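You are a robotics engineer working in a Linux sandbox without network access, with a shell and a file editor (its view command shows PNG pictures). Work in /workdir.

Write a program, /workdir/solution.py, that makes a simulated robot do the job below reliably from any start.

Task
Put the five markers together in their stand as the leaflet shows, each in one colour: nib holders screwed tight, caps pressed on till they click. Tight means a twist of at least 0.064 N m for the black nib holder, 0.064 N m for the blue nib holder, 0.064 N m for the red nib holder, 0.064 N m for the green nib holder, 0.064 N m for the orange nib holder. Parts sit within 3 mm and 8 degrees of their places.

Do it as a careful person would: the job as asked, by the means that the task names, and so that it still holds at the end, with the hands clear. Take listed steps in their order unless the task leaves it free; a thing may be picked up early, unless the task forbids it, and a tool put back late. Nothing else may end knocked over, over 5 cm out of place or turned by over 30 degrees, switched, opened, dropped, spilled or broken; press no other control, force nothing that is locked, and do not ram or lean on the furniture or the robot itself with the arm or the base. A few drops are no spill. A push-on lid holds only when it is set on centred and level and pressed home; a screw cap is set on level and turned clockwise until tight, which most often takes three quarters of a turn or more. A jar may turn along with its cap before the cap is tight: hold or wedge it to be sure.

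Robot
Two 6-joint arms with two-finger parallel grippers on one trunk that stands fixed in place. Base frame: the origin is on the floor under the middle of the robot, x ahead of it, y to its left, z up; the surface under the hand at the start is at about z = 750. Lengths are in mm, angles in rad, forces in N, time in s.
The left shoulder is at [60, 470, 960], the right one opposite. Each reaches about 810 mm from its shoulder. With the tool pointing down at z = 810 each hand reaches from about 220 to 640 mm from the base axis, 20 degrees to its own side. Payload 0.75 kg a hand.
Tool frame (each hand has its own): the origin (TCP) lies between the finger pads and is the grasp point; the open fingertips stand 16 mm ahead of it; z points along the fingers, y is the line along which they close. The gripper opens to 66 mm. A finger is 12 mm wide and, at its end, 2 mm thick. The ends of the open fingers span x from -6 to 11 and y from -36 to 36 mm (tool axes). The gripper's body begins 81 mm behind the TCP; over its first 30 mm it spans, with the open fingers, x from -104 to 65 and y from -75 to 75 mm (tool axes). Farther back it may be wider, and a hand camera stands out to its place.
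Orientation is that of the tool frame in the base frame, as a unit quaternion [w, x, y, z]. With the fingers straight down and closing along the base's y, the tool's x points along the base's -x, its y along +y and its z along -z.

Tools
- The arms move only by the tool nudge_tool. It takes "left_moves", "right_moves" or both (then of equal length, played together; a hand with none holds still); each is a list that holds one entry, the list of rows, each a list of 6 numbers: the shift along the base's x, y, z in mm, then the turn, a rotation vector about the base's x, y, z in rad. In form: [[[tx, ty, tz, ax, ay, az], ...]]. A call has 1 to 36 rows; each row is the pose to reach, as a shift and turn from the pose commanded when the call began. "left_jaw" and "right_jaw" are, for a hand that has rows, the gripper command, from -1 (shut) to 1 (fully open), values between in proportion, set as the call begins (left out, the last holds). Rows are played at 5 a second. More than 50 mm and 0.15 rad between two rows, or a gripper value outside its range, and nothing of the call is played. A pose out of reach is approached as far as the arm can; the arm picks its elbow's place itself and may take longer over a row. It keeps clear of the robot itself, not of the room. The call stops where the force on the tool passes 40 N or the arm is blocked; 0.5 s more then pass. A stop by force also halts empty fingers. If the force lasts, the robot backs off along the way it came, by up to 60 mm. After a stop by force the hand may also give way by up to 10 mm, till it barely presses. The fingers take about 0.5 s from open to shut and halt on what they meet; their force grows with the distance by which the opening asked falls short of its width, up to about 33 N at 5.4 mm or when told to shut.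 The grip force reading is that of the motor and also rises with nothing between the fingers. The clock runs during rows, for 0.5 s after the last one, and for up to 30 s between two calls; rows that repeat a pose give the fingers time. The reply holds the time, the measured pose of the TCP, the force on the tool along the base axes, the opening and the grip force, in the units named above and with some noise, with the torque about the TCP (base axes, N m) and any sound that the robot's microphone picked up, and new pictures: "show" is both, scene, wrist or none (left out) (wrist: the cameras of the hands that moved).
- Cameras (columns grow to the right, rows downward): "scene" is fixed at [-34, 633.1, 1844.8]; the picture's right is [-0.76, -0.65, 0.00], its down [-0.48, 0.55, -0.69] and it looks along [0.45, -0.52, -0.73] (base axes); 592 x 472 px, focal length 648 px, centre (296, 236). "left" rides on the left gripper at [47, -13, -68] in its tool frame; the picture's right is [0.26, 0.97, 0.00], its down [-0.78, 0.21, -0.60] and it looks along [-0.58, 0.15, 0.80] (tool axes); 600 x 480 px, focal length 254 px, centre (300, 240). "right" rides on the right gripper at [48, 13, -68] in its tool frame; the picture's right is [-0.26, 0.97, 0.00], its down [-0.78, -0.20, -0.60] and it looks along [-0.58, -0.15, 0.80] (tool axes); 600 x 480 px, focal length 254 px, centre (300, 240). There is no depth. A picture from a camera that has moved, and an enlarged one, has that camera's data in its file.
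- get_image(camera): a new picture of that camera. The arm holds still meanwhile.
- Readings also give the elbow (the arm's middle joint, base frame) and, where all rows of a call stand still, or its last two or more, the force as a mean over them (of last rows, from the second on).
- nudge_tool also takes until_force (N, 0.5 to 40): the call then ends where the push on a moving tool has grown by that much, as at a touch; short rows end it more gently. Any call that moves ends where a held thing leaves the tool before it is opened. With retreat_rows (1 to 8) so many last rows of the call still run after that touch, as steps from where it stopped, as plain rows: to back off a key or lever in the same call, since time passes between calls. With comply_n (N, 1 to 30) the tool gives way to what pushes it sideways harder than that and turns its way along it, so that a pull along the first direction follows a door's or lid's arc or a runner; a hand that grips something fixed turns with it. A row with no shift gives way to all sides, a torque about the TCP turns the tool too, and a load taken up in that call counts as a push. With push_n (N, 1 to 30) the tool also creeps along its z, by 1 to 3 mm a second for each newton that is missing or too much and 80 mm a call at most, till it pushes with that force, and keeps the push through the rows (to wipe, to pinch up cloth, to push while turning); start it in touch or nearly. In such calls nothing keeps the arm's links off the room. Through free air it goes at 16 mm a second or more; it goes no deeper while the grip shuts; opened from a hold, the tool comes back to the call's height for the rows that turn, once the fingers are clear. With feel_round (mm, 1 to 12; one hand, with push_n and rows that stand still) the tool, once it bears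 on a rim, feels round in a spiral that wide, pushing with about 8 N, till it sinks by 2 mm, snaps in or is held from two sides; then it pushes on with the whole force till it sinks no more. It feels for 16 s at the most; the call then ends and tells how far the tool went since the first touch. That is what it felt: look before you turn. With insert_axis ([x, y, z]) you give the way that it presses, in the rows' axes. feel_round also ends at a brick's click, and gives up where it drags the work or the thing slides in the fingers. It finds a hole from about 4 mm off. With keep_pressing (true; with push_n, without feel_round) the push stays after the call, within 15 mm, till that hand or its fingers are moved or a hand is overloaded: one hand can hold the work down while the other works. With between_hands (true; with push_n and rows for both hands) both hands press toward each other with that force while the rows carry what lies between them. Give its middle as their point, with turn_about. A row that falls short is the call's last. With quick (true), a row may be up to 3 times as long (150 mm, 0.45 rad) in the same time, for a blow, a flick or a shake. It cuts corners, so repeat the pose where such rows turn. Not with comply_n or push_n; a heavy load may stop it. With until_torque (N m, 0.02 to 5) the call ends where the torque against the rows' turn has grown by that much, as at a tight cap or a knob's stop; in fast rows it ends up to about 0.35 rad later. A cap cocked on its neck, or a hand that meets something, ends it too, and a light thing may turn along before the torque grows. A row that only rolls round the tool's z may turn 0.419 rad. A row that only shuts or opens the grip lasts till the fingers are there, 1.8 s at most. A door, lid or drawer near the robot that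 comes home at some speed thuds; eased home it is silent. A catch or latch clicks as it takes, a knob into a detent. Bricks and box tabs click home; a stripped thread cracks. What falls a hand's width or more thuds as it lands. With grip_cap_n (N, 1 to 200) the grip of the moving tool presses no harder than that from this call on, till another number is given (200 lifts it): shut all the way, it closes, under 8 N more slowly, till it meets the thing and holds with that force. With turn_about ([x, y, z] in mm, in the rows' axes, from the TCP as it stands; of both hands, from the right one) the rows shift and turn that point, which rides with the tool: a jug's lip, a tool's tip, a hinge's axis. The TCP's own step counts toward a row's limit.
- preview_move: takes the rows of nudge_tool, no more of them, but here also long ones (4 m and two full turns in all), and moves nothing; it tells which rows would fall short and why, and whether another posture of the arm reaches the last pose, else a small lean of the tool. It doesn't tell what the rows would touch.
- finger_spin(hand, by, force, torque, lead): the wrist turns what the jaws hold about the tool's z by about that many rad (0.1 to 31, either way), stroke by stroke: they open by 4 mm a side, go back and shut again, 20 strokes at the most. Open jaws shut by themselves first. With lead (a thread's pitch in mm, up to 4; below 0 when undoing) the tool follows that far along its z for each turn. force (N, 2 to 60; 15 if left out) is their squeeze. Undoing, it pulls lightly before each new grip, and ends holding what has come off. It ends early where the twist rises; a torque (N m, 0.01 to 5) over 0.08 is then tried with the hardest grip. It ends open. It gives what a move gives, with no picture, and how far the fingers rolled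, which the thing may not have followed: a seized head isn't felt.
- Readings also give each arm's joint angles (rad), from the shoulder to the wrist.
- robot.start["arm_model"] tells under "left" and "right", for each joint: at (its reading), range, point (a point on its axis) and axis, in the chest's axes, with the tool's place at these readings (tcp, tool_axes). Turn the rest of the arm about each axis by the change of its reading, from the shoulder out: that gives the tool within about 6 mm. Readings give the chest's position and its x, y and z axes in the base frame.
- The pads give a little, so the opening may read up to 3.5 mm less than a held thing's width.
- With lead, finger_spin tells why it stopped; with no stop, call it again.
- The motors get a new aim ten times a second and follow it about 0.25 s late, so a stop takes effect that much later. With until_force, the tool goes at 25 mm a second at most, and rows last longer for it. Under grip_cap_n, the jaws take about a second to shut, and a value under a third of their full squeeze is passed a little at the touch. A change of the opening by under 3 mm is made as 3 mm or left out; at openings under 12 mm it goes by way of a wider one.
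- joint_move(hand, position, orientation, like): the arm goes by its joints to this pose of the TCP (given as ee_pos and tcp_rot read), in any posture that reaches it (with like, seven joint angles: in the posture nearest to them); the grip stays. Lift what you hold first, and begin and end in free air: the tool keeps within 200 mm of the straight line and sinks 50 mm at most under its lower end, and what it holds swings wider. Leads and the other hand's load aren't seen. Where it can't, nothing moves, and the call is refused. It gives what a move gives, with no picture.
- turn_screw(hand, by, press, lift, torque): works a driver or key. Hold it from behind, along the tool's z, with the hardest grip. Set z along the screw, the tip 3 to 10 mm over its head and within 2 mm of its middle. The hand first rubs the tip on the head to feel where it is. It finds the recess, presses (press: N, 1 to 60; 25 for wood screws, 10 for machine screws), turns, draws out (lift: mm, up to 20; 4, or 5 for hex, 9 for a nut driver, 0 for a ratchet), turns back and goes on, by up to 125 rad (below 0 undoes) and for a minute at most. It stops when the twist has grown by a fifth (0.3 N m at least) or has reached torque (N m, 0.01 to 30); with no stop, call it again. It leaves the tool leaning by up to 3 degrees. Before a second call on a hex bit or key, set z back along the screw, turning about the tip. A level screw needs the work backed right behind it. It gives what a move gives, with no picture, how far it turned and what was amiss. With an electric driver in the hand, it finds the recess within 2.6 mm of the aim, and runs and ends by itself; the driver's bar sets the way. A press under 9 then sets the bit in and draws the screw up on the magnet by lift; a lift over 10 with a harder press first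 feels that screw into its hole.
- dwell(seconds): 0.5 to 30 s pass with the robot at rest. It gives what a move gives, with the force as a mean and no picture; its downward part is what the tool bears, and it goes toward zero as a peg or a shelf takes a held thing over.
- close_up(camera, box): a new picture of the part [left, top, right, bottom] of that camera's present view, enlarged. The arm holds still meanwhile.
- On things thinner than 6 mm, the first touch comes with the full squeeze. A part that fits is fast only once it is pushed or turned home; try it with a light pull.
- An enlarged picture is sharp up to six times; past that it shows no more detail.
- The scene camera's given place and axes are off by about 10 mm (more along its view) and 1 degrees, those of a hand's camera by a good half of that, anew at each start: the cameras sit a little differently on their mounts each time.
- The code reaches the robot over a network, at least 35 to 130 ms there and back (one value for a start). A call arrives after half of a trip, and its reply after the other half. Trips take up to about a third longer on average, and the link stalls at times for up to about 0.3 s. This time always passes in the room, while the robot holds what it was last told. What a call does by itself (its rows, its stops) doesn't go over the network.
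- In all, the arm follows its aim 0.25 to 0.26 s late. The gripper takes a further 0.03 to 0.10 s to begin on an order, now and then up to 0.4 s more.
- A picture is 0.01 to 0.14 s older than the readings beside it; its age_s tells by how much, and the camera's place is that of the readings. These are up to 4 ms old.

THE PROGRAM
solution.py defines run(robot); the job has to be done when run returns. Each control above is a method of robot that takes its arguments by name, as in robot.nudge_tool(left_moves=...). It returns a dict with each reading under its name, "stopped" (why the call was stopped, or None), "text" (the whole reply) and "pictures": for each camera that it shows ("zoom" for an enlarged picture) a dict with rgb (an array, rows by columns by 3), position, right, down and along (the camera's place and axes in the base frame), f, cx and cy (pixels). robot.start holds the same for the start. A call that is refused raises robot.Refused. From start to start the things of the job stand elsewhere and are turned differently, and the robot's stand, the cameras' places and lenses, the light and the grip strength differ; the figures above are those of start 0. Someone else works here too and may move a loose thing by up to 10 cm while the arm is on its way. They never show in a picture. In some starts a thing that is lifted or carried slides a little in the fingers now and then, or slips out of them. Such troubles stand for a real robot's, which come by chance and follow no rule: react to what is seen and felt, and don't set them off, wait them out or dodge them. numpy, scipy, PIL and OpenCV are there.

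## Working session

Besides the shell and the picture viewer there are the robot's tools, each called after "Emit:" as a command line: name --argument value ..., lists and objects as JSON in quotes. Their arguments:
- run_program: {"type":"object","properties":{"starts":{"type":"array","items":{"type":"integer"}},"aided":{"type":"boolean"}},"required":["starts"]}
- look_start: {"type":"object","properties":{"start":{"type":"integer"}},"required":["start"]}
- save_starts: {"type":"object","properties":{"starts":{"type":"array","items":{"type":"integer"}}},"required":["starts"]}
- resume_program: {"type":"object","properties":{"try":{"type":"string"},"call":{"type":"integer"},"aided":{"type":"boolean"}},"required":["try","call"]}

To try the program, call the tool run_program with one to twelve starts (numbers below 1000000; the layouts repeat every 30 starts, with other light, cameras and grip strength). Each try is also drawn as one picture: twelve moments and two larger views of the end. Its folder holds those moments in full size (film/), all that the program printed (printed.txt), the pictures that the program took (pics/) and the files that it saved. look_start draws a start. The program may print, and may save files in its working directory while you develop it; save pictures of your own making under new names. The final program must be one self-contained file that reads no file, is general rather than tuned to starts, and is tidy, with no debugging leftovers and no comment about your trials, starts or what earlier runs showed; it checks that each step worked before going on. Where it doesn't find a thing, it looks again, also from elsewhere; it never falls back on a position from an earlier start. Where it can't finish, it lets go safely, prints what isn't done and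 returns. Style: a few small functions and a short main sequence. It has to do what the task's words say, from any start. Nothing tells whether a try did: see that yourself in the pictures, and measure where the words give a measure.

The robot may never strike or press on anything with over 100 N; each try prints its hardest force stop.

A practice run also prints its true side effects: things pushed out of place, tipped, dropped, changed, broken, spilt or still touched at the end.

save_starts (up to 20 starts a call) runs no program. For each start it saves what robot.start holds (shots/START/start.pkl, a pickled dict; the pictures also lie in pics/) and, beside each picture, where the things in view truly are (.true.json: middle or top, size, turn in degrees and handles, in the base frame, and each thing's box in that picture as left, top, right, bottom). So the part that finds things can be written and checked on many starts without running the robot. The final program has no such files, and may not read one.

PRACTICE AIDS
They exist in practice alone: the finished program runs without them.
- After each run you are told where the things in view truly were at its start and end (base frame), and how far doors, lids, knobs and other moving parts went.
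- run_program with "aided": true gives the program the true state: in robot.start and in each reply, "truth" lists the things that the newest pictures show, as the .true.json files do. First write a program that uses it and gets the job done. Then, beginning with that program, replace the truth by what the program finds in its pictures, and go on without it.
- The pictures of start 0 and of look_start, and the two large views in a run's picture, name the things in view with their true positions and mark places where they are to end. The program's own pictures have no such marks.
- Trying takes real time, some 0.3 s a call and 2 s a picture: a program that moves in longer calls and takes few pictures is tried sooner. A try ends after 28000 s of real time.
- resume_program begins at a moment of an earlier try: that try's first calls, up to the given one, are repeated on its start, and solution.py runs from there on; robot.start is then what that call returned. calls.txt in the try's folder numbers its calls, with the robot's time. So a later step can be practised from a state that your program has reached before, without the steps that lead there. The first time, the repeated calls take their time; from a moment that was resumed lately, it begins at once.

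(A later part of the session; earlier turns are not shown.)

Emit:
run_program --starts '[0,2,3,7,8,11,13,15]'

```text
start 0: the program ran to its end; ended at 3036 s after 1693 calls; force stops 0; side effects: none; picture: runs/022_start0/film.png
truly, at the start (base frame, mm): black barrel middle [690.0, 160.0, 794.0], turned -145.0 degrees; black ink cartridge middle [562.0, 160.0, 800.0], turned -90.0 degrees; blue barrel middle [614.0, 240.0, 799.0], turned -90.0 degrees; blue ink cartridge middle [406.0, 160.0, 800.0], turned -90.0 degrees; red barrel middle [406.0, 240.0, 799.0], turned -90.0 degrees; red ink cartridge middle [614.0, 160.0, 800.0], turned -90.0 degrees; green barrel middle [458.0, 240.0, 799.0], turned -90.0 degrees; green ink cartridge middle [510.0, 160.0, 800.0], turned -90.0 degrees; orange barrel middle [557.0, 328.0, 794.0], turned -123.0 degrees; orange ink cartridge middle [458.0, 160.0, 800.0], turned -90.0 degrees; black nib holder middle [587.0, -277.0, 761.0], turned 3.0 degrees; black marker cap middle [614.0, -440.0, 777.0], turned -90.0 degrees; blue nib holder middle [752.0, -343.0, 777.0], turned -178.0 degrees; red nib holder middle [748.0, -421.0, 777.0], turned -150.0 degrees; red marker cap middle [396.0, -347.0, 777.0], turned 81.0 degrees; green nib holder middle [512.0, -290.0, 777.0], turned 119.0 degrees
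truly, at the end (base frame, mm): black barrel middle [515.0, 16.0, 804.0], turned -90.0 degrees; black ink cartridge middle [515.0, 15.0, 815.0], turned -59.0 degrees; blue barrel middle [515.0, -42.0, 804.0], turned -90.0 degrees; blue ink cartridge middle [515.0, -43.0, 815.0], turned -124.0 degrees; red barrel middle [515.0, -100.0, 804.0], turned 90.0 degrees; red ink cartridge middle [515.0, -100.0, 815.0], turned -56.0 degrees; green barrel middle [515.0, -158.0, 804.0], turned -90.0 degrees; green ink cartridge middle [515.0, -158.0, 815.0], turned 26.0 degrees; orange barrel middle [515.0, -216.0, 804.0], turned 0.0 degrees; orange ink cartridge middle [515.0, -217.0, 815.0], turned -57.0 degrees; black nib holder middle [515.0, 16.0, 868.0], turned 168.0 degrees; black marker cap middle [515.0, 16.0, 884.0], turned 37.0 degrees; blue nib holder middle [515.0, -42.0, 868.0], turned 155.0 degrees; blue marker cap middle [515.0, -42.0, 884.0], turned -25.0 degrees; red nib holder middle [515.0, -100.0, 868.0], turned -161.0 degrees; red marker cap middle [515.0, -100.0, 884.0], turned -110.0 degrees
All five markers are assembled.

start 2: the program ran to its end; ended at 2924 s after 1583 calls; force stops 0; side effects: none; picture: runs/022_start2/film.png
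truly, at the start (base frame, mm): black barrel middle [440.0, 210.0, 794.0], turned -162.0 degrees; black ink cartridge middle [562.0, 260.0, 800.0], turned -90.0 degrees; blue barrel middle [614.0, 340.0, 799.0], turned -90.0 degrees; blue ink cartridge middle [406.0, 260.0, 800.0], turned -90.0 degrees; red barrel middle [406.0, 340.0, 799.0], turned -90.0 degrees; red ink cartridge middle [614.0, 260.0, 800.0], turned -90.0 degrees; green barrel middle [458.0, 340.0, 799.0], turned -90.0 degrees; green ink cartridge middle [510.0, 260.0, 800.0], turned -90.0 degrees; orange barrel middle [695.0, 331.0, 794.0], turned -27.0 degrees; orange ink cartridge middle [458.0, 260.0, 800.0], turned -90.0 degrees; black nib holder middle [601.0, -125.0, 777.0], turned -160.0 degrees; black marker cap middle [614.0, -340.0, 777.0], turned -90.0 degrees; blue nib holder middle [386.0, -24.0, 777.0], turned -108.0 degrees; blue marker cap middle [572.0, -395.0, 760.0], turned -177.0 degrees; red nib holder middle [704.0, -326.0, 777.0], turned 69.0 degrees; red marker cap middle [387.0, 39.0, 769.0], turned -61.0 degrees
truly, at the end (base frame, mm): black barrel middle [515.0, 116.0, 804.0], turned 0.0 degrees; blue barrel middle [515.0, 58.0, 804.0], turned 180.0 degrees; red barrel middle [515.0, 0.0, 804.0], turned -90.0 degrees; green barrel middle [515.0, -58.0, 804.0], turned 180.0 degrees; orange barrel middle [515.0, -116.0, 804.0], turned 180.0 degrees; orange ink cartridge middle [515.0, -116.0, 815.0], turned -124.0 degrees; black nib holder middle [515.0, 116.0, 868.0], turned -107.0 degrees; black marker cap middle [515.0, 116.0, 884.0], turned 101.0 degrees; blue nib holder middle [515.0, 58.0, 868.0], turned -168.0 degrees; blue marker cap middle [515.0, 58.0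, 884.0], turned -49.0 degrees; red nib holder middle [515.0, 0.0, 868.0], turned 48.0 degrees; red marker cap middle [515.0, 0.0, 884.0], turned -140.0 degrees; green nib holder middle [515.0, -58.0, 868.0], turned 96.0 degrees; green marker cap middle [515.0, -58.0, 884.0], turned -10.0 degrees; orange nib holder middle [515.0, -116.0, 868.0], turned 159.0 degrees; orange marker cap middle [515.0, -116.0, 884.0], turned -86.0 degrees
All five markers are assembled.

start 3: the program ran to its end; ended at 2223 s after 1265 calls; force stops 0; side effects: none; picture: runs/022_start3/film.png
truly, at the start (base frame, mm): black barrel middle [434.0, 167.0, 794.0], turned -113.0 degrees; black ink cartridge middle [612.0, 260.0, 800.0], turned -90.0 degrees; blue barrel middle [664.0, 340.0, 799.0], turned -90.0 degrees; blue ink cartridge middle [456.0, 260.0, 800.0], turned -90.0 degrees; red barrel middle [456.0, 340.0, 799.0], turned -90.0 degrees; red ink cartridge middle [664.0, 260.0, 800.0], turned -90.0 degrees; green barrel middle [508.0, 340.0, 799.0], turned -90.0 degrees; green ink cartridge middle [560.0, 260.0, 800.0], turned -90.0 degrees; orange barrel middle [527.0, 417.0, 794.0], turned -19.0 degrees; orange ink cartridge middle [508.0, 260.0, 800.0], turned -90.0 degrees; black nib holder middle [650.0, -163.0, 761.0], turned -2.0 degrees; black marker cap middle [664.0, -340.0, 777.0], turned -90.0 degrees; blue nib holder middle [472.0, -399.0, 777.0], turned -23.0 degrees; blue marker cap middle [454.0, -39.0, 769.0], turned -87.0 degrees; red nib holder middle [672.0, -54.0, 777.0], turned 88.0 degrees; red marker cap middle [547.0, -410.0, 769.0], turned -112.0 degrees
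truly, at the end (base frame, mm): black barrel middle [565.0, 116.0, 804.0], turned -180.0 degrees; black ink cartridge middle [564.0, 116.0, 815.0], turned -98.0 degrees; blue barrel middle [565.0, 58.0, 804.0], turned -90.0 degrees; blue ink cartridge middle [565.0, 58.0, 815.0], turned 177.0 degrees; red barrel middle [565.0, 0.0, 804.0], turned 0.0 degrees; red ink cartridge middle [565.0, 0.0, 815.0], turned -25.0 degrees; green barrel middle [565.0, -58.0, 804.0], turned 180.0 degrees; green ink cartridge middle [564.0, -58.0, 815.0], turned -34.0 degrees; orange barrel middle [565.0, -116.0, 804.0], turned 90.0 degrees; orange ink cartridge middle [565.0, -116.0, 815.0], turned -178.0 degrees; black nib holder middle [565.0, 116.0, 868.0], turned 169.0 degrees; black marker cap middle [565.0, 116.0, 884.0], turned 78.0 degrees; blue nib holder middle [565.0, 58.0, 868.0], turned -63.0 degrees; blue marker cap middle [565.0, 58.0, 884.0], turned -78.0 degrees; red nib holder middle [672.0, -54.0, 777.0], turned 88.0 degrees; red marker cap middle [547.0, -410.0, 769.0], turned -112.0 degrees
Not done: red nib holder, orange nib holder, red cap, orange cap

start 7: the program ran to its end; ended at 2736 s after 1483 calls; force stops 0; side effects: none; picture: runs/022_start7/film.png
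truly, at the start (base frame, mm): black barrel middle [556.0, 469.0, 794.0], turned 40.0 degrees; black ink cartridge middle [562.0, 310.0, 800.0], turned -90.0 degrees; blue barrel middle [614.0, 390.0, 799.0], turned -90.0 degrees; blue ink cartridge middle [406.0, 310.0, 800.0], turned -90.0 degrees; red barrel middle [406.0, 390.0, 799.0], turned -90.0 degrees; red ink cartridge middle [614.0, 310.0, 800.0], turned -90.0 degrees; green barrel middle [458.0, 390.0, 799.0], turned -90.0 degrees; green ink cartridge middle [510.0, 310.0, 800.0], turned -90.0 degrees; orange barrel middle [708.0, 305.0, 794.0], turned 165.0 degrees; orange ink cartridge middle [458.0, 310.0, 800.0], turned -90.0 degrees; black nib holder middle [438.0, -73.0, 777.0], turned -20.0 degrees; black marker cap middle [614.0, -290.0, 777.0], turned -90.0 degrees; blue nib holder middle [708.0, -237.0, 777.0], turned 146.0 degrees; blue marker cap middle [611.0, -63.0, 769.0], turned -49.0 degrees; red nib holder middle [373.0, -55.0, 777.0], turned -93.0 degrees; red marker cap middle [603.0, -352.0, 760.0], turned -167.0 degrees
truly, at the end (base frame, mm): black barrel middle [515.0, 166.0, 804.0], turned -1.0 degrees; black ink cartridge middle [515.0, 166.0, 815.0], turned -102.0 degrees; blue barrel middle [515.0, 108.0, 804.0], turned -180.0 degrees; blue ink cartridge middle [515.0, 109.0, 815.0], turned 147.0 degrees; red barrel middle [515.0, 50.0, 804.0], turned 0.0 degrees; red ink cartridge middle [515.0, 50.0, 815.0], turned -79.0 degrees; green barrel middle [515.0, -8.0, 804.0], turned 0.0 degrees; green ink cartridge middle [514.0, -8.0, 815.0], turned -58.0 degrees; orange barrel middle [515.0, -66.0, 804.0], turned 0.0 degrees; orange ink cartridge middle [515.0, -66.0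, 815.0], turned -170.0 degrees; black nib holder middle [515.0, 166.0, 868.0], turned -63.0 degrees; black marker cap middle [515.0, 166.0, 884.0], turned 47.0 degrees; blue nib holder middle [515.0, 108.0, 868.0], turned -153.0 degrees; blue marker cap middle [515.0, 108.0, 884.0], turned -48.0 degrees; red nib holder middle [515.0, 50.0, 868.0], turned -73.0 degrees; red marker cap middle [515.0, 50.0, 884.0], turned -13.0 degrees
All five markers are assembled.

start 8: the program ran to its end; ended at 1509 s after 819 calls; force stops 0; side effects: none; picture: runs/022_start8/film.png
truly, at the start (base frame, mm): black barrel middle [387.0, 25.0, 794.0], turned 164.0 degrees; black ink cartridge middle [562.0, 260.0, 800.0], turned -90.0 degrees; blue barrel middle [614.0, 340.0, 799.0], turned -90.0 degrees; blue ink cartridge middle [406.0, 260.0, 800.0], turned -90.0 degrees; red barrel middle [406.0, 340.0, 799.0], turned -90.0 degrees; red ink cartridge middle [614.0, 260.0, 800.0], turned -90.0 degrees; green barrel middle [458.0, 340.0, 799.0], turned -90.0 degrees; green ink cartridge middle [510.0, 260.0, 800.0], turned -90.0 degrees; orange barrel middle [640.0, 428.0, 794.0], turned 52.0 degrees; orange ink cartridge middle [458.0, 260.0, 800.0], turned -90.0 degrees; black nib holder middle [411.0, -45.0, 777.0], turned 62.0 degrees; black marker cap middle [614.0, -340.0, 777.0], turned -90.0 degrees; blue nib holder middle [502.0, -399.0, 777.0], turned 38.0 degrees; blue marker cap middle [404.0, -141.0, 769.0], turned 178.0 degrees; red nib holder middle [631.0, -147.0, 761.0], turned 27.0 degrees; red marker cap middle [404.0, -198.0, 769.0], turned 10.0 degrees
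truly, at the end (base frame, mm): black barrel middle [515.0, 116.0, 804.0], turned 90.0 degrees; blue barrel middle [515.0, 58.0, 804.0], turned 180.0 degrees; red barrel middle [515.0, 0.0, 804.0], turned -90.0 degrees; green barrel middle [515.0, -58.0, 804.0], turned -90.0 degrees; orange barrel middle [515.0, -116.0, 804.0], turned 0.0 degrees; orange ink cartridge middle [459.0, 261.0, 800.0], turned -81.0 degrees; black nib holder middle [411.0, -45.0, 777.0], turned 62.0 degrees; black marker cap middle [614.0, -340.0, 777.0], turned -90.0 degrees; blue nib holder middle [502.0, -399.0, 777.0], turned 38.0 degrees; blue marker cap middle [404.0, -141.0, 769.0], turned 178.0 degrees; red nib holder middle [631.0, -147.0, 761.0], turned 27.0 degrees; red marker cap middle [404.0, -198.0, 769.0], turned 10.0 degrees; green nib holder middle [613.0, -101.0, 777.0], turned -163.0 degrees; green marker cap middle [406.0, -340.0, 777.0], turned -90.0 degrees; orange nib holder middle [413.0, -414.0, 777.0], turned 102.0 degrees; orange marker cap middle [526.0, -338.0, 777.0], turned 45.0 degrees

start 11: the program ran to its end; ended at 2654 s after 1524 calls; force stops 1, the hardest at 40 N; side effects: none; picture: runs/022_start11/film.png
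truly, at the start (base frame, mm): black barrel middle [753.0, 319.0, 794.0], turned -2.0 degrees; black ink cartridge middle [562.0, 260.0, 800.0], turned -90.0 degrees; blue barrel middle [614.0, 340.0, 799.0], turned -90.0 degrees; blue ink cartridge middle [406.0, 260.0, 800.0], turned -90.0 degrees; red barrel middle [406.0, 340.0, 799.0], turned -90.0 degrees; red ink cartridge middle [614.0, 260.0, 800.0], turned -90.0 degrees; green barrel middle [458.0, 340.0, 799.0], turned -90.0 degrees; green ink cartridge middle [510.0, 260.0, 800.0], turned -90.0 degrees; orange barrel middle [693.0, 278.0, 794.0], turned -99.0 degrees; orange ink cartridge middle [458.0, 260.0, 800.0], turned -90.0 degrees; black nib holder middle [415.0, -92.0, 777.0], turned -115.0 degrees; black marker cap middle [624.0, -336.0, 777.0], turned -91.0 degrees; blue nib holder middle [487.0, -182.0, 761.0], turned -4.0 degrees; blue marker cap middle [425.0, -174.0, 769.0], turned -163.0 degrees; red nib holder middle [663.0, -147.0, 759.0], turned 15.0 degrees; red marker cap middle [575.0, -256.0, 777.0], turned 145.0 degrees
truly, at the end (base frame, mm): black barrel middle [515.0, 116.0, 804.0], turned -90.0 degrees; black ink cartridge middle [515.0, 116.0, 815.0], turned -123.0 degrees; blue barrel middle [514.0, 58.0, 804.0], turned -90.0 degrees; red barrel middle [514.0, 0.0, 804.0], turned -90.0 degrees; red ink cartridge middle [514.0, -1.0, 815.0], turned -35.0 degrees; green barrel middle [514.0, -58.0, 804.0], turned -90.0 degrees; green ink cartridge middle [513.0, -58.0, 815.0], turned -34.0 degrees; orange barrel middle [514.0, -116.0, 804.0], turned 180.0 degrees; orange nib holder middle [514.0, -116.0, 868.0], turned -156.0 degrees; orange marker cap middle [514.0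, -116.0, 884.0], turned 115.0 degrees; barrel rack middle [510.0, 300.0, 762.0], turned -90.0 degrees; peg board middle [522.0, -293.0, 759.0], turned -91.0 degrees
All five markers are assembled.

start 13: the program ran to its end; ended at 2739 s after 1504 calls; force stops 0; side effects: none; picture: runs/022_start13/film.png
truly, at the start (base frame, mm): black barrel middle [736.0, 320.0, 794.0], turned -82.0 degrees; black ink cartridge middle [562.0, 260.0, 800.0], turned -90.0 degrees; blue barrel middle [614.0, 340.0, 799.0], turned -90.0 degrees; blue ink cartridge middle [406.0, 260.0, 800.0], turned -90.0 degrees; red barrel middle [406.0, 340.0, 799.0], turned -90.0 degrees; red ink cartridge middle [614.0, 260.0, 800.0], turned -90.0 degrees; green barrel middle [458.0, 340.0, 799.0], turned -90.0 degrees; green ink cartridge middle [510.0, 260.0, 800.0], turned -90.0 degrees; orange barrel middle [609.0, 161.0, 794.0], turned -99.0 degrees; orange ink cartridge middle [458.0, 260.0, 800.0], turned -90.0 degrees; black nib holder middle [391.0, -6.0, 777.0], turned 58.0 degrees; black marker cap middle [614.0, -340.0, 777.0], turned -90.0 degrees; blue nib holder middle [384.0, -402.0, 777.0], turned -142.0 degrees; blue marker cap middle [415.0, -76.0, 769.0], turned -112.0 degrees; red nib holder middle [407.0, -166.0, 777.0], turned -16.0 degrees; red marker cap middle [518.0, -413.0, 769.0], turned 146.0 degrees
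truly, at the end (base frame, mm): black barrel middle [515.0, 116.0, 804.0], turned 180.0 degrees; black ink cartridge middle [515.0, 116.0, 815.0], turned -102.0 degrees; blue barrel middle [514.0, 58.0, 804.0], turned -90.0 degrees; blue ink cartridge middle [514.0, 59.0, 815.0], turned -125.0 degrees; red barrel middle [514.0, 0.0, 804.0], turned -90.0 degrees; red ink cartridge middle [514.0, 0.0, 815.0], turned -51.0 degrees; green barrel middle [514.0, -58.0, 804.0], turned 180.0 degrees; green ink cartridge middle [513.0, -58.0, 815.0], turned -56.0 degrees; orange barrel middle [514.0, -116.0, 804.0], turned 90.0 degrees; orange ink cartridge middle [514.0, -116.0, 815.0], turned -168.0 degrees; black nib holder middle [515.0, 116.0, 868.0], turned -28.0 degrees; black marker cap middle [515.0, 116.0, 884.0], turned 65.0 degrees; blue nib holder middle [514.0, 58.0, 868.0], turned 145.0 degrees; blue marker cap middle [514.0, 58.0, 884.0], turned -64.0 degrees; red nib holder middle [514.0, 0.0, 868.0], turned -99.0 degrees; red marker cap middle [514.0, 0.0, 884.0], turned -124.0 degrees
All five markers are assembled.

start 15: the program ran to its end; ended at 2940 s after 1609 calls; force stops 0; side effects: none; picture: runs/022_start15/film.png
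truly, at the start (base frame, mm): black barrel middle [396.0, 40.0, 794.0], turned -140.0 degrees; black ink cartridge middle [562.0, 260.0, 800.0], turned -90.0 degrees; blue barrel middle [614.0, 340.0, 799.0], turned -90.0 degrees; blue ink cartridge middle [406.0, 260.0, 800.0], turned -90.0 degrees; red barrel middle [406.0, 340.0, 799.0], turned -90.0 degrees; red ink cartridge middle [614.0, 260.0, 800.0], turned -90.0 degrees; green barrel middle [458.0, 340.0, 799.0], turned -90.0 degrees; green ink cartridge middle [510.0, 260.0, 800.0], turned -90.0 degrees; orange barrel middle [563.0, 194.0, 794.0], turned 34.0 degrees; orange ink cartridge middle [458.0, 260.0, 800.0], turned -90.0 degrees; black nib holder middle [532.0, -183.0, 761.0], turned 2.0 degrees; black marker cap middle [614.0, -340.0, 777.0], turned -90.0 degrees; blue nib holder middle [611.0, -132.0, 777.0], turned 101.0 degrees; blue marker cap middle [450.0, -400.0, 769.0], turned 20.0 degrees; red nib holder middle [543.0, -390.0, 777.0], turned -162.0 degrees; red marker cap middle [595.0, -206.0, 760.0], turned 3.0 degrees
truly, at the end (base frame, mm): black barrel middle [515.0, 116.0, 804.0], turned 180.0 degrees; black ink cartridge middle [515.0, 116.0, 815.0], turned -79.0 degrees; blue barrel middle [515.0, 58.0, 804.0], turned -90.0 degrees; red barrel middle [515.0, 0.0, 804.0], turned -90.0 degrees; green barrel middle [515.0, -58.0, 804.0], turned -90.0 degrees; orange barrel middle [515.0, -116.0, 804.0], turned 0.0 degrees; black nib holder middle [515.0, 116.0, 868.0], turned 165.0 degrees; black marker cap middle [515.0, 116.0, 884.0], turned -29.0 degrees; blue nib holder middle [515.0, 58.0, 868.0], turned 50.0 degrees; blue marker cap middle [515.0, 58.0, 884.0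], turned -10.0 degrees; red nib holder middle [515.0, 0.0, 868.0], turned -173.0 degrees; red marker cap middle [515.0, 0.0, 884.0], turned -32.0 degrees; green nib holder middle [515.0, -58.0, 868.0], turned 80.0 degrees; green marker cap middle [515.0, -58.0, 884.0], turned -140.0 degrees; orange nib holder middle [515.0, -116.0, 868.0], turned -119.0 degrees; orange marker cap middle [515.0, -116.0, 884.0], turned -82.0 degrees
All five markers are assembled.
```

```bash
cd /workdir && ./sm 022
```

```text
#### 022_start0
[211] == blue barrel 
[242] lower 4 [1.3 -3.5 13.1] [-0.9 0.7 1. ] ! BLOCKED [2.6 0.3 13.1]
[242] ! TROUBLE it did not go in
[560] == green cartridge 
[596] ! TROUBLE it is not where it was
[599] ! search green cartridge
[635] ! found [-185.9 90.8 6.1] axis[0.2 1. -0. ]
[1202] == black nib holder 
[1208] ! TROUBLE it is not where it was
[1211] ! search black nib holder
[1232] ! found [81.7 -152.2 16.7] axis[0.3 0.9 -0.3]
[1693] == END t 3036 wall 3272 cpu 90
#### 022_start11
[651] == red nib holder 
[699] lower 9 [1.9 -1.5 2.7] [-0.8 0.1 -0.4] ! BLOCKED [-9.9 18.8 24.5]
[700] ! STOPPED stopped in row 2 (left hand): the force on the tool passed its limit at 40 N (the readings are from afte
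[700] ! TROUBLE stopped in row 2 (left hand): the force on the tool passed its limit at 40 N (the readings are from afte
[1524] == END t 2654 wall 2984 cpu 80
#### 022_start13
[586] == orange cartridge 
[590] ! TROUBLE it is not where it was
[593] ! search orange cartridge
[614] ! found [-56.4 260. 3.4]
[1090] == orange nib holder 
[1139] ! REACH row 15 (row 15: the arm would meet the other arm; short by 1.0 mm and 0.14 rad)
[1139] ! TROUBLE a pose was out of reach
[1144] ! REACH row 2 (row 2: the arm would meet the other arm; short by 14.0 mm and 0.01 rad)
[1144] ! TROUBLE a pose was out of reach
[1427] == orange cap 
[1430] ! TROUBLE it is not where it was
[1434] ! search orange cap
[1456] ! found [203.2 -348. 0.6]
[1504] == END t 2738 wall 3182 cpu 114
#### 022_start15
[155] ! missing [black nib holder]
[920] == green nib holder 
[970] ! REACH row 13 (row 13: the arm would meet the other arm; short by 1.0 mm and 0.15 rad)
[970] ! TROUBLE a pose was out of reach
[972] ! REACH row 1 (row 1: the arm would meet the other arm; short by 22.0 mm and 0.01 rad)
[1039] == black nib holder 
[1039] ! search black nib holder
[1074] ! found [18.4 -210. 11. ] axis[-0. 1. -0.]
[1207] == orange nib holder 
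[1255] ! REACH row 14 (row 14: the arm would meet the other arm; short by 1.0 mm and 0.17 rad)
[1255] ! TROUBLE a pose was out of reach
[1257] ! REACH row 1 (row 1: the arm would meet the other arm; short by 23.0 mm and 0.01 rad)
[1609] == END t 2940 wall 3330 cpu 85
#### 022_start2
[512] == green cartridge 
[516] ! TROUBLE it is not where it was
[519] ! search green cartridge
[541] ! found [-4.8 260.8 4.8]
[630] == orange cartridge 
[633] ! TROUBLE it is not where it was
[636] ! search orange cartridge
[657] ! found [-57.1 261. 4.7]
[1204] == orange nib holder 
[1253] ! REACH row 16 (row 16: the arm would meet the other arm; short by 1.0 mm and 0.10 rad)
[1253] ! TROUBLE a pose was out of reach
[1255] ! REACH row 1 (row 1: the arm would meet the other arm; short by 22.0 mm and 0.01 rad)
[1583] == END t 2924 wall 3417 cpu 91
#### 022_start3
[683] == red nib holder 
[683] ! FAILED red nib holder
[683] == blue nib holder 
[717] ! REACH row 2 (row 2: the arm is stretched; short by 21.0 mm and 0.03 rad)
[717] ! TROUBLE a pose was out of reach
[1096] == orange nib holder 
[1096] ! FAILED orange nib holder
[1264] == red nib holder 
[1264] ! FAILED red nib holder
[1264] == orange nib holder 
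[1264] ! FAILED orange nib holder
[1265] == END t 2222 wall 2478 cpu 82
#### 022_start7
[309] == orange barrel 
[309] ! FAILED orange barrel
[1483] == END t 2736 wall 3127 cpu 73
#### 022_start8
[596] == orange cartridge 
[600] ! TROUBLE it is not where it was
[603] ! search orange cartridge
[624] ! found [-58.2 260.2 3.1]
[627] ! TROUBLE it is not where it was
[630] ! search orange cartridge
[651] ! found [-58.3 260.6 3.1]
[654] ! TROUBLE it is not where it was
[657] ! search orange cartridge
[678] ! found [-58. 260.3 3. ]
[681] ! TROUBLE it is not where it was
[684] ! search orange cartridge
[705] ! found [-58. 260.4 3.3]
[708] ! TROUBLE it is not where it was
[711] ! search orange cartridge
[732] ! found [-58. 260.2 3.3]
[735] ! TROUBLE it is not where it was
[738] ! search orange cartridge
[759] ! found [-58. 261.2 3.1]
[762] ! TROUBLE it is not where it was
[765] ! search orange cartridge
[786] ! found [-57.4 261.1 3. ]
[789] ! TROUBLE it is not where it was
[792] ! search orange cartridge
[813] ! found [-57.7 261.6 3.3]
[816] ! TROUBLE it is not where it was
[819] == END t 1509 wall 1415 cpu 65
```

```bash
cd /workdir && wc -l src/*.py dev/*.py && cat build.sh && cat src/a_geo.py src/b_arm.py
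```

```text
    83 src/a_geo.py
   210 src/b_arm.py
   103 src/c_view.py
   125 src/d_stand.py
   219 src/e_parts.py
   298 src/f_bench.py
   376 src/g_hands.py
    30 dev/base0.py
    20 dev/base1.py
    22 dev/e1.py
    18 dev/e10.py
    17 dev/e11.py
     6 dev/e12.py
    16 dev/e13.py
    18 dev/e14.py
     8 dev/e15.py
    47 dev/e2.py
    32 dev/e20.py
    15 dev/e3.py
    15 dev/e4.py
    11 dev/e5.py
    11 dev/e6.py
    16 dev/e7.py
     8 dev/e8.py
    14 dev/e9.py
     1 dev/full.py
   120 dev/hook.py
    25 dev/kin.py
    83 dev/off.py
     7 dev/sub.py
    34 dev/vis0.py
    49 dev/x.py
  2057 total
#!/bin/bash
cd /workdir; if [ -n "$1" ]; then cat src/*.py dev/hook.py "$@" > solution.py; else cat src/*.py > solution.py; fi; python -m py_compile solution.py
import contextlib
import functools
import itertools

import cv2
import numpy as np
from numpy.linalg import inv, norm
from scipy.optimize import least_squares, linear_sum_assignment
from scipy.spatial.distance import cdist
from scipy.spatial.transform import Rotation

# ---------------------------------------------------------------- poses and kinematics

X, Y, Z = np.eye(3)
DEG = np.pi / 180
UPPER_ARM, FOREARM, HAND = 305.85, 300.0, 199.74
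ELBOW_OFFSET = np.array([0, 0.196, -0.196, 0, 0, 0])  # the upper arm is cranked
SHOULDERS = {"left": np.array([60.0, 470.0, 960.0]), "right": np.array([60.0, -470.0, 960.0])}
TABLE_MIDDLE = np.array([520.0, 0.0, 750.0])  # base frame: where the search for the stand begins


def shift(vector):
    """Pose or poses (4 x 4) that only shift."""
    vector = np.asarray(vector, float)
    pose = np.tile(np.eye(4), vector.shape[:-1] + (1, 1))
    pose[..., :3, 3] = vector
    return pose


def turn(axis, angle=1.0):
    """Pose or poses that only turn."""
    vector = np.multiply.outer(angle, axis)
    pose = shift(0 * vector)
    pose[..., :3, :3] = Rotation.from_rotvec(vector.reshape(-1, 3)).as_matrix().reshape(vector.shape + (3,))
    return pose


def apply(pose, points):
    return points @ np.swapaxes(pose[..., :3, :3], -1, -2) + pose[..., None, :3, 3]


def moved(pose, step):
    """The pose after a shift and a turn about its own origin, both in base axes."""
    return shift(pose[:3, 3] + step[..., :3]) @ turn(step[..., 3:6]) @ shift(-pose[:3, 3]) @ pose


def step_between(start, end):
    return np.r_[end[:3, 3] - start[:3, 3], Rotation.from_matrix(end[:3, :3] @ start[:3, :3].T).as_rotvec()]


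def unit(vectors):
    return vectors / np.maximum(norm(vectors, axis=-1, keepdims=True), 1e-9)


def forward(q):
    """Tool pose as seen from the shoulder."""
    return (turn(Z, q[..., 0]) @ turn(Y, q[..., 1]) @ shift(UPPER_ARM * Z) @ turn(Y, q[..., 2]) @ shift(FOREARM * Z)
            @ turn(Z, q[..., 3]) @ turn(Y, q[..., 4]) @ turn(Z, q[..., 5]) @ shift(HAND * Z))


def backward(tool):
    """Joints (elbow up) for a tool pose seen from the shoulder; the elbow is straight if it is too far."""
    wrist = tool[..., :3, 3] - HAND * tool[..., :3, 2]
    far = norm(wrist, axis=-1)
    elbow = np.arccos(np.clip((far ** 2 - UPPER_ARM ** 2 - FOREARM ** 2) / (2 * UPPER_ARM * FOREARM), -1, 1))
    lean = np.arccos(wrist[..., 2] / far) - np.arctan2(FOREARM * np.sin(elbow), UPPER_ARM + FOREARM * np.cos(elbow))
    waist = np.arctan2(wrist[..., 1], wrist[..., 0])
    m = turn(Y, -lean - elbow) @ turn(Z, -waist) @ tool
    return np.stack([waist, lean, elbow, np.arctan2(m[..., 1, 2], m[..., 0, 2]),
                     np.arccos(np.clip(m[..., 2, 2], -1, 1)), np.arctan2(m[..., 2, 1], -m[..., 2, 0])], -1)


def jacobian(q):
    tools = forward(q + np.vstack([np.zeros(6), 1e-5 * np.eye(6)]))
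    return np.transpose([step_between(tools[0], tool) for tool in tools[1:]]) / 1e-5


def joint_room(q):
    """How far (rad) the joints are from their stops and from a straight elbow or wrist."""
    low, high = np.array([-2.0, -1.0, 0.33, -2.7, 0.25, -2.8]), np.array([2.0, 1.38, 2.6, 2.7, 2.0, 2.8])
    return np.minimum(q - low, high - q).min(-1)


# ---------------------------------------------------------------- the arms

FULL_OPENING = 66.0
FRICTION_LAG = np.array([3, 15, 7, 1, 1, 1]) / 1000  # rad by which a moving joint trails its command
STIFFNESS = np.array([150, 265, 227, 78, 80, 20]) * 1000.0  # N mm / rad
# Cuts through a finger: z, its span in x and its span in y beyond the opening.
FINGER = np.array([(-74, -23, 19, 7.5, 28), (-52, -30, 28, 7.5, 27), (-32, -22, 22, 5.5, 22), (16, -2, 8, 0, 1.5)])
# Balls (x, y, z, radius) round the gripper's rail, its two cameras and the wrist.
HAND_BALLS = np.array([(x, y, -88, 20) for x in (-12, 12) for y in range(-63, 64, 21)]
                      + [(51, y, -84, 27) for y in (-13, 13)] + [(x, 0, -112, 34) for x in (-92, -60)]
                      + [(0, 0, z, 45) for z in (-135, -170, -205)])


class Trouble(Exception):
    """A step did not work."""


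class Hopeless(Exception):
    """There is no way to go on with a part as things stand."""


def finger_points(opening, side):
    """Points on one finger in the tool frame."""
    cuts = [[np.interp(z, FINGER[:, 0], column) for column in FINGER.T] for z in (16, 8, 0, -10, -20, -32, -52, -74)]
    return np.array([(x, side * (opening / 2 + y), z) for z, x0, x1, y0, y1 in cuts
                     for x in np.linspace(x0, x1, 3) for y in (y0, y1)])


def row_count(start, end, pace):
    """Rows needed between two sets of joints at `pace` mm (or a three-hundredth of it in rad) a row."""
    tools = forward(np.linspace(start, end, 5))
    steps = np.array([step_between(a, b) for a, b in zip(tools, tools[1:])])
    return int(4 * max(norm(steps[:, :3], axis=1).max(), 330 * norm(steps[:, 3:], axis=1).max()) / pace) + 1


class Arm:
    """One arm. Joints and poses are the true ones: the readings put right by `errors`."""

    def __init__(self, robot, name):
        self.robot, self.name = robot, name
        self.side = 1 if name == "left" else -1
        self.signs = np.array([-self.side, 1, 1, -self.side, 1, -self.side])  # of the joints' readings
        self.errors = np.zeros(15)  # joint zeros, shoulder shift, camera shift and turn
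        self.grey = np.full(3, 128.0)  # the table's colour in this hand's pictures
        self.load = self.grip = None  # the part in the fingers and its pose in the tool frame
        self.read(robot.start)
        self.aim = self.motors  # what the motors were last told
        picture = robot.start["pictures"][name]
        camera = shift(picture["position"] - SHOULDERS[name])
        camera[:3, :3] = np.transpose([picture[axis] for axis in ("right", "down", "along")])
        self.mount = moved(np.eye(4), step_between(np.eye(4), inv(forward(self.motors)) @ camera))

    def call(self, name, **arguments):
        try:
            self.read(getattr(self.robot, name)(**arguments))
        except self.robot.Refused as refusal:
            raise Trouble(refusal) from None

    def read(self, reply):
        value = {key[len(self.name) + 1:]: v for key, v in reply.items() if key.startswith(self.name)}
        q = np.delete(value["joint angles"], 2) * self.signs + ELBOW_OFFSET
        miss = np.subtract(value["ee_pos"], SHOULDERS[self.name]) - forward(q)[:3, 3]
        self.motors = q + np.linalg.pinv(jacobian(q)[:3]) @ miss  # the TCP is read more finely than the joints
        self.opening, self.force, self.reply = value["gripper_width"], np.array(value["force"]), reply

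    @property
    def shoulder(self):
        return SHOULDERS[self.name] - TABLE_MIDDLE + self.errors[6:9]

    @property
    def joints(self):
        return self.motors + self.errors[:6]

    @property
    def tool(self):
        return self.tool_at(self.joints)

    @property
    def twisted(self):
        return "torque" in (self.reply["stopped"] or "")

    def tool_at(self, q):
        return shift(self.shoulder) @ forward(q)

    def joints_for(self, tool):
        return backward(shift(-self.shoulder) @ tool)

    def camera(self, motors, errors):
        zeros, shoulder, mount = np.split(errors, (6, 9), -1)
        return shift(SHOULDERS[self.name] - TABLE_MIDDLE + shoulder) @ forward(motors + zeros) @ moved(self.mount, mount)

    def miss(self, tool, point):
        """From a point of the tool to where it would be in the given pose."""
        return (apply(tool, point) - apply(self.tool, point))[0]

    def balls(self, q, opening, loaded=True):
        """Middles and radii of balls that cover the hand, its load and the forearm, for each row of joints."""
        points = [finger_points(opening, side) for side in (-1, 1)]
        if self.load and loaded:
            points.append(apply(self.grip, self.load.shape.hull))
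        balls = np.vstack([np.pad(np.vstack(points), ((0, 0), (0, 1))), HAND_BALLS])
        forearm = np.outer(-HAND - np.arange(40, FOREARM, 40), Z)
        middles = apply(self.tool_at(q), balls[:, :3]), apply(self.tool_at(q * (1, 1, 1, 0, 0, 0)), forearm)
        return np.concatenate(middles, -2), np.r_[balls[:, 3], np.full(len(forearm), 40)]

    def command(self, aims, opening=None, **options):
        """Send joint commands, one a row."""
        aims = np.vstack([self.aim, aims - self.errors[:6]])
        path = np.vstack([np.linspace(a, b, row_count(a, b, 48) + 1)[1:] for a, b in zip(aims, aims[1:])])
        if opening is not None:
            options[self.name + "_jaw"] = 2 * opening / FULL_OPENING - 1
        for piece in np.array_split(path, len(path) // 36 + 1):
            rows = [step_between(forward(self.aim), tool).tolist() for tool in forward(piece)]
            self.call("nudge_tool", **{self.name + "_moves": [rows]}, **options)
            if self.reply["stopped"] or "out of reach" in self.reply["text"]:
                self.aim = self.motors
                if self.twisted:
                    return
                raise Trouble(self.reply["stopped"] or "a pose was out of reach")
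            self.aim = piece[-1]

    def travel(self, path, press=0, rest=True, **options):
        """Follow joint targets, pressing down with so many N. Each joint is led by its friction until it is to rest."""
        way, aims = 0, []
        for before, q in zip([self.joints, *path], path):
            way = np.clip(way + (q - before) / 0.001, -1, 1)
            aims.append(q + way * FRICTION_LAG - (press * jacobian(q)[2] / STIFFNESS if press else 0))
        self.command(aims + [aims[-1], aims[-1] - way * FRICTION_LAG] * rest, **options)

    def move(self, tool, pace=25, **options):
        """Go straight to a tool pose, `pace` mm a row."""
        step = step_between(self.tool, tool)
        count = int(max(norm(step[:3]), 300 * abs(self.joints_for(tool) - self.joints).max()) / pace) + 1
        self.travel(self.joints_for(moved(self.tool, np.linspace(0, step, count + 1)[1:])), **options)

    def rest(self):
        """Let the arm come to rest, and take the command to be where it then is."""
        self.call("dwell", seconds=0.5)
        self.aim = self.motors

    def shove(self, vector):
        """Add a shift to the command."""
        steps = np.linspace(0, vector, int(norm(vector) / 4.5) + 2)[1:]
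        self.command(self.joints_for(shift(steps) @ self.tool_at(self.aim + self.errors[:6])))

    def elbow_way(self, tool):
        """The level direction that moves the elbow the same way as going down to a tool pose does."""
        wrist = apply(tool, -HAND * Z)[0] - self.shoulder
        return -np.sign(wrist[2]) * unit(wrist * (1, 1, 0))

    def sink(self, tool, point, step):
        """One step down, steering a point of the tool toward its place in a pose.

        It steers by shifts alone, since small turns are followed coarsely, and never reverses the elbow, which sticks.
        """
        steer, way = np.clip(0.5 * self.miss(tool, point), -1.2, 1.2) * (1, 1, 0), self.elbow_way(tool)
        wrist = apply(self.tool, -HAND * Z)[0] - self.shoulder
        steer -= way * min(steer @ way + step * abs(wrist[2]) / norm(wrist[:2]), 0)
        self.shove(steer - step * Z)

    def lower(self, tool, point, step=3):
        """Go on down until a point of the tool is as low as in the given pose; says whether nothing blocked it."""
        asked = height = -self.miss(tool, point)[2]
        while 1 < height < asked + 12:
            down = np.clip(height, 2, step)
            self.sink(tool, point, down)
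            asked, height = asked - down, -self.miss(tool, point)[2]
        return height <= 1

    def descend(self, tool, point):
        """Come down to a tool pose with the joints' slack taken up; says whether it got there."""
        sideways = unit(np.cross(Z, tool[:3, 3] - self.shoulder))
        start = self.joints_for(shift(17 * Z - 2 * sideways - 3 * self.elbow_way(tool)) @ tool)
        run_up = np.array([3, 8, 8 * np.sign(self.elbow_way(tool) @ np.cross(Z, sideways)), 0, 0, 0]) / 1000
        self.travel([start - run_up, start - run_up, start], rest=False)
        return self.lower(tool, point)

    def unlock(self):
        """If the elbow or the wrist has passed through straight, bring it back by a move of the joints."""
        if min(self.joints[2], self.joints[4]) < 0.1:
            wrist = apply(self.tool, -HAND * Z)[0] - self.shoulder
            q = backward(shift(0.8 * wrist + 150 * Z) @ turn(Z, self.joints[0]) @ turn(Y, np.pi - 0.5) @ shift(HAND * Z))
            like = np.insert((q - ELBOW_OFFSET) * self.signs, 2, 0)
            self.call("joint_move", hand=self.name, position=(SHOULDERS[self.name] + forward(q)[:3, 3]).tolist(),
                      orientation=np.roll(Rotation.from_matrix(forward(q)[:3, :3]).as_quat(), 1).tolist(), like=like.tolist())
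            self.aim = self.motors

    def set_jaws(self, opening, squeeze=200):
        self.command([self.joints] * 3, opening, grip_cap_n=squeeze)

    def look(self, around=None):
        """A picture from the hand, enlarged to just take in the given points."""
        self.rest()
        camera = self.camera(self.motors, self.errors)
        if around is None:
            picture = self.robot.get_image(camera=self.name)["pictures"][self.name]
        else:
            whole = self.robot.start["pictures"][self.name]
            size = np.array(whole["rgb"].shape[1::-1])
            seen = np.clip(project(whole, apply(inv(camera), around)), 0, size)
            half = size * np.clip((np.ptp(seen, axis=0) / size).max(), 1 / 5, 1) / 2
            middle = np.clip((seen.min(0) + seen.max(0)) / 2, half, size - half)
            box = np.r_[middle - half, middle + half].tolist()
            picture = self.robot.close_up(camera=self.name, box=box)["pictures"]["zoom"]
        view = View(picture, camera, self.motors, self.grey)
        for side in (-1, 1):
            view.hide(apply(self.tool, finger_points(self.opening, side)))
        return view
```

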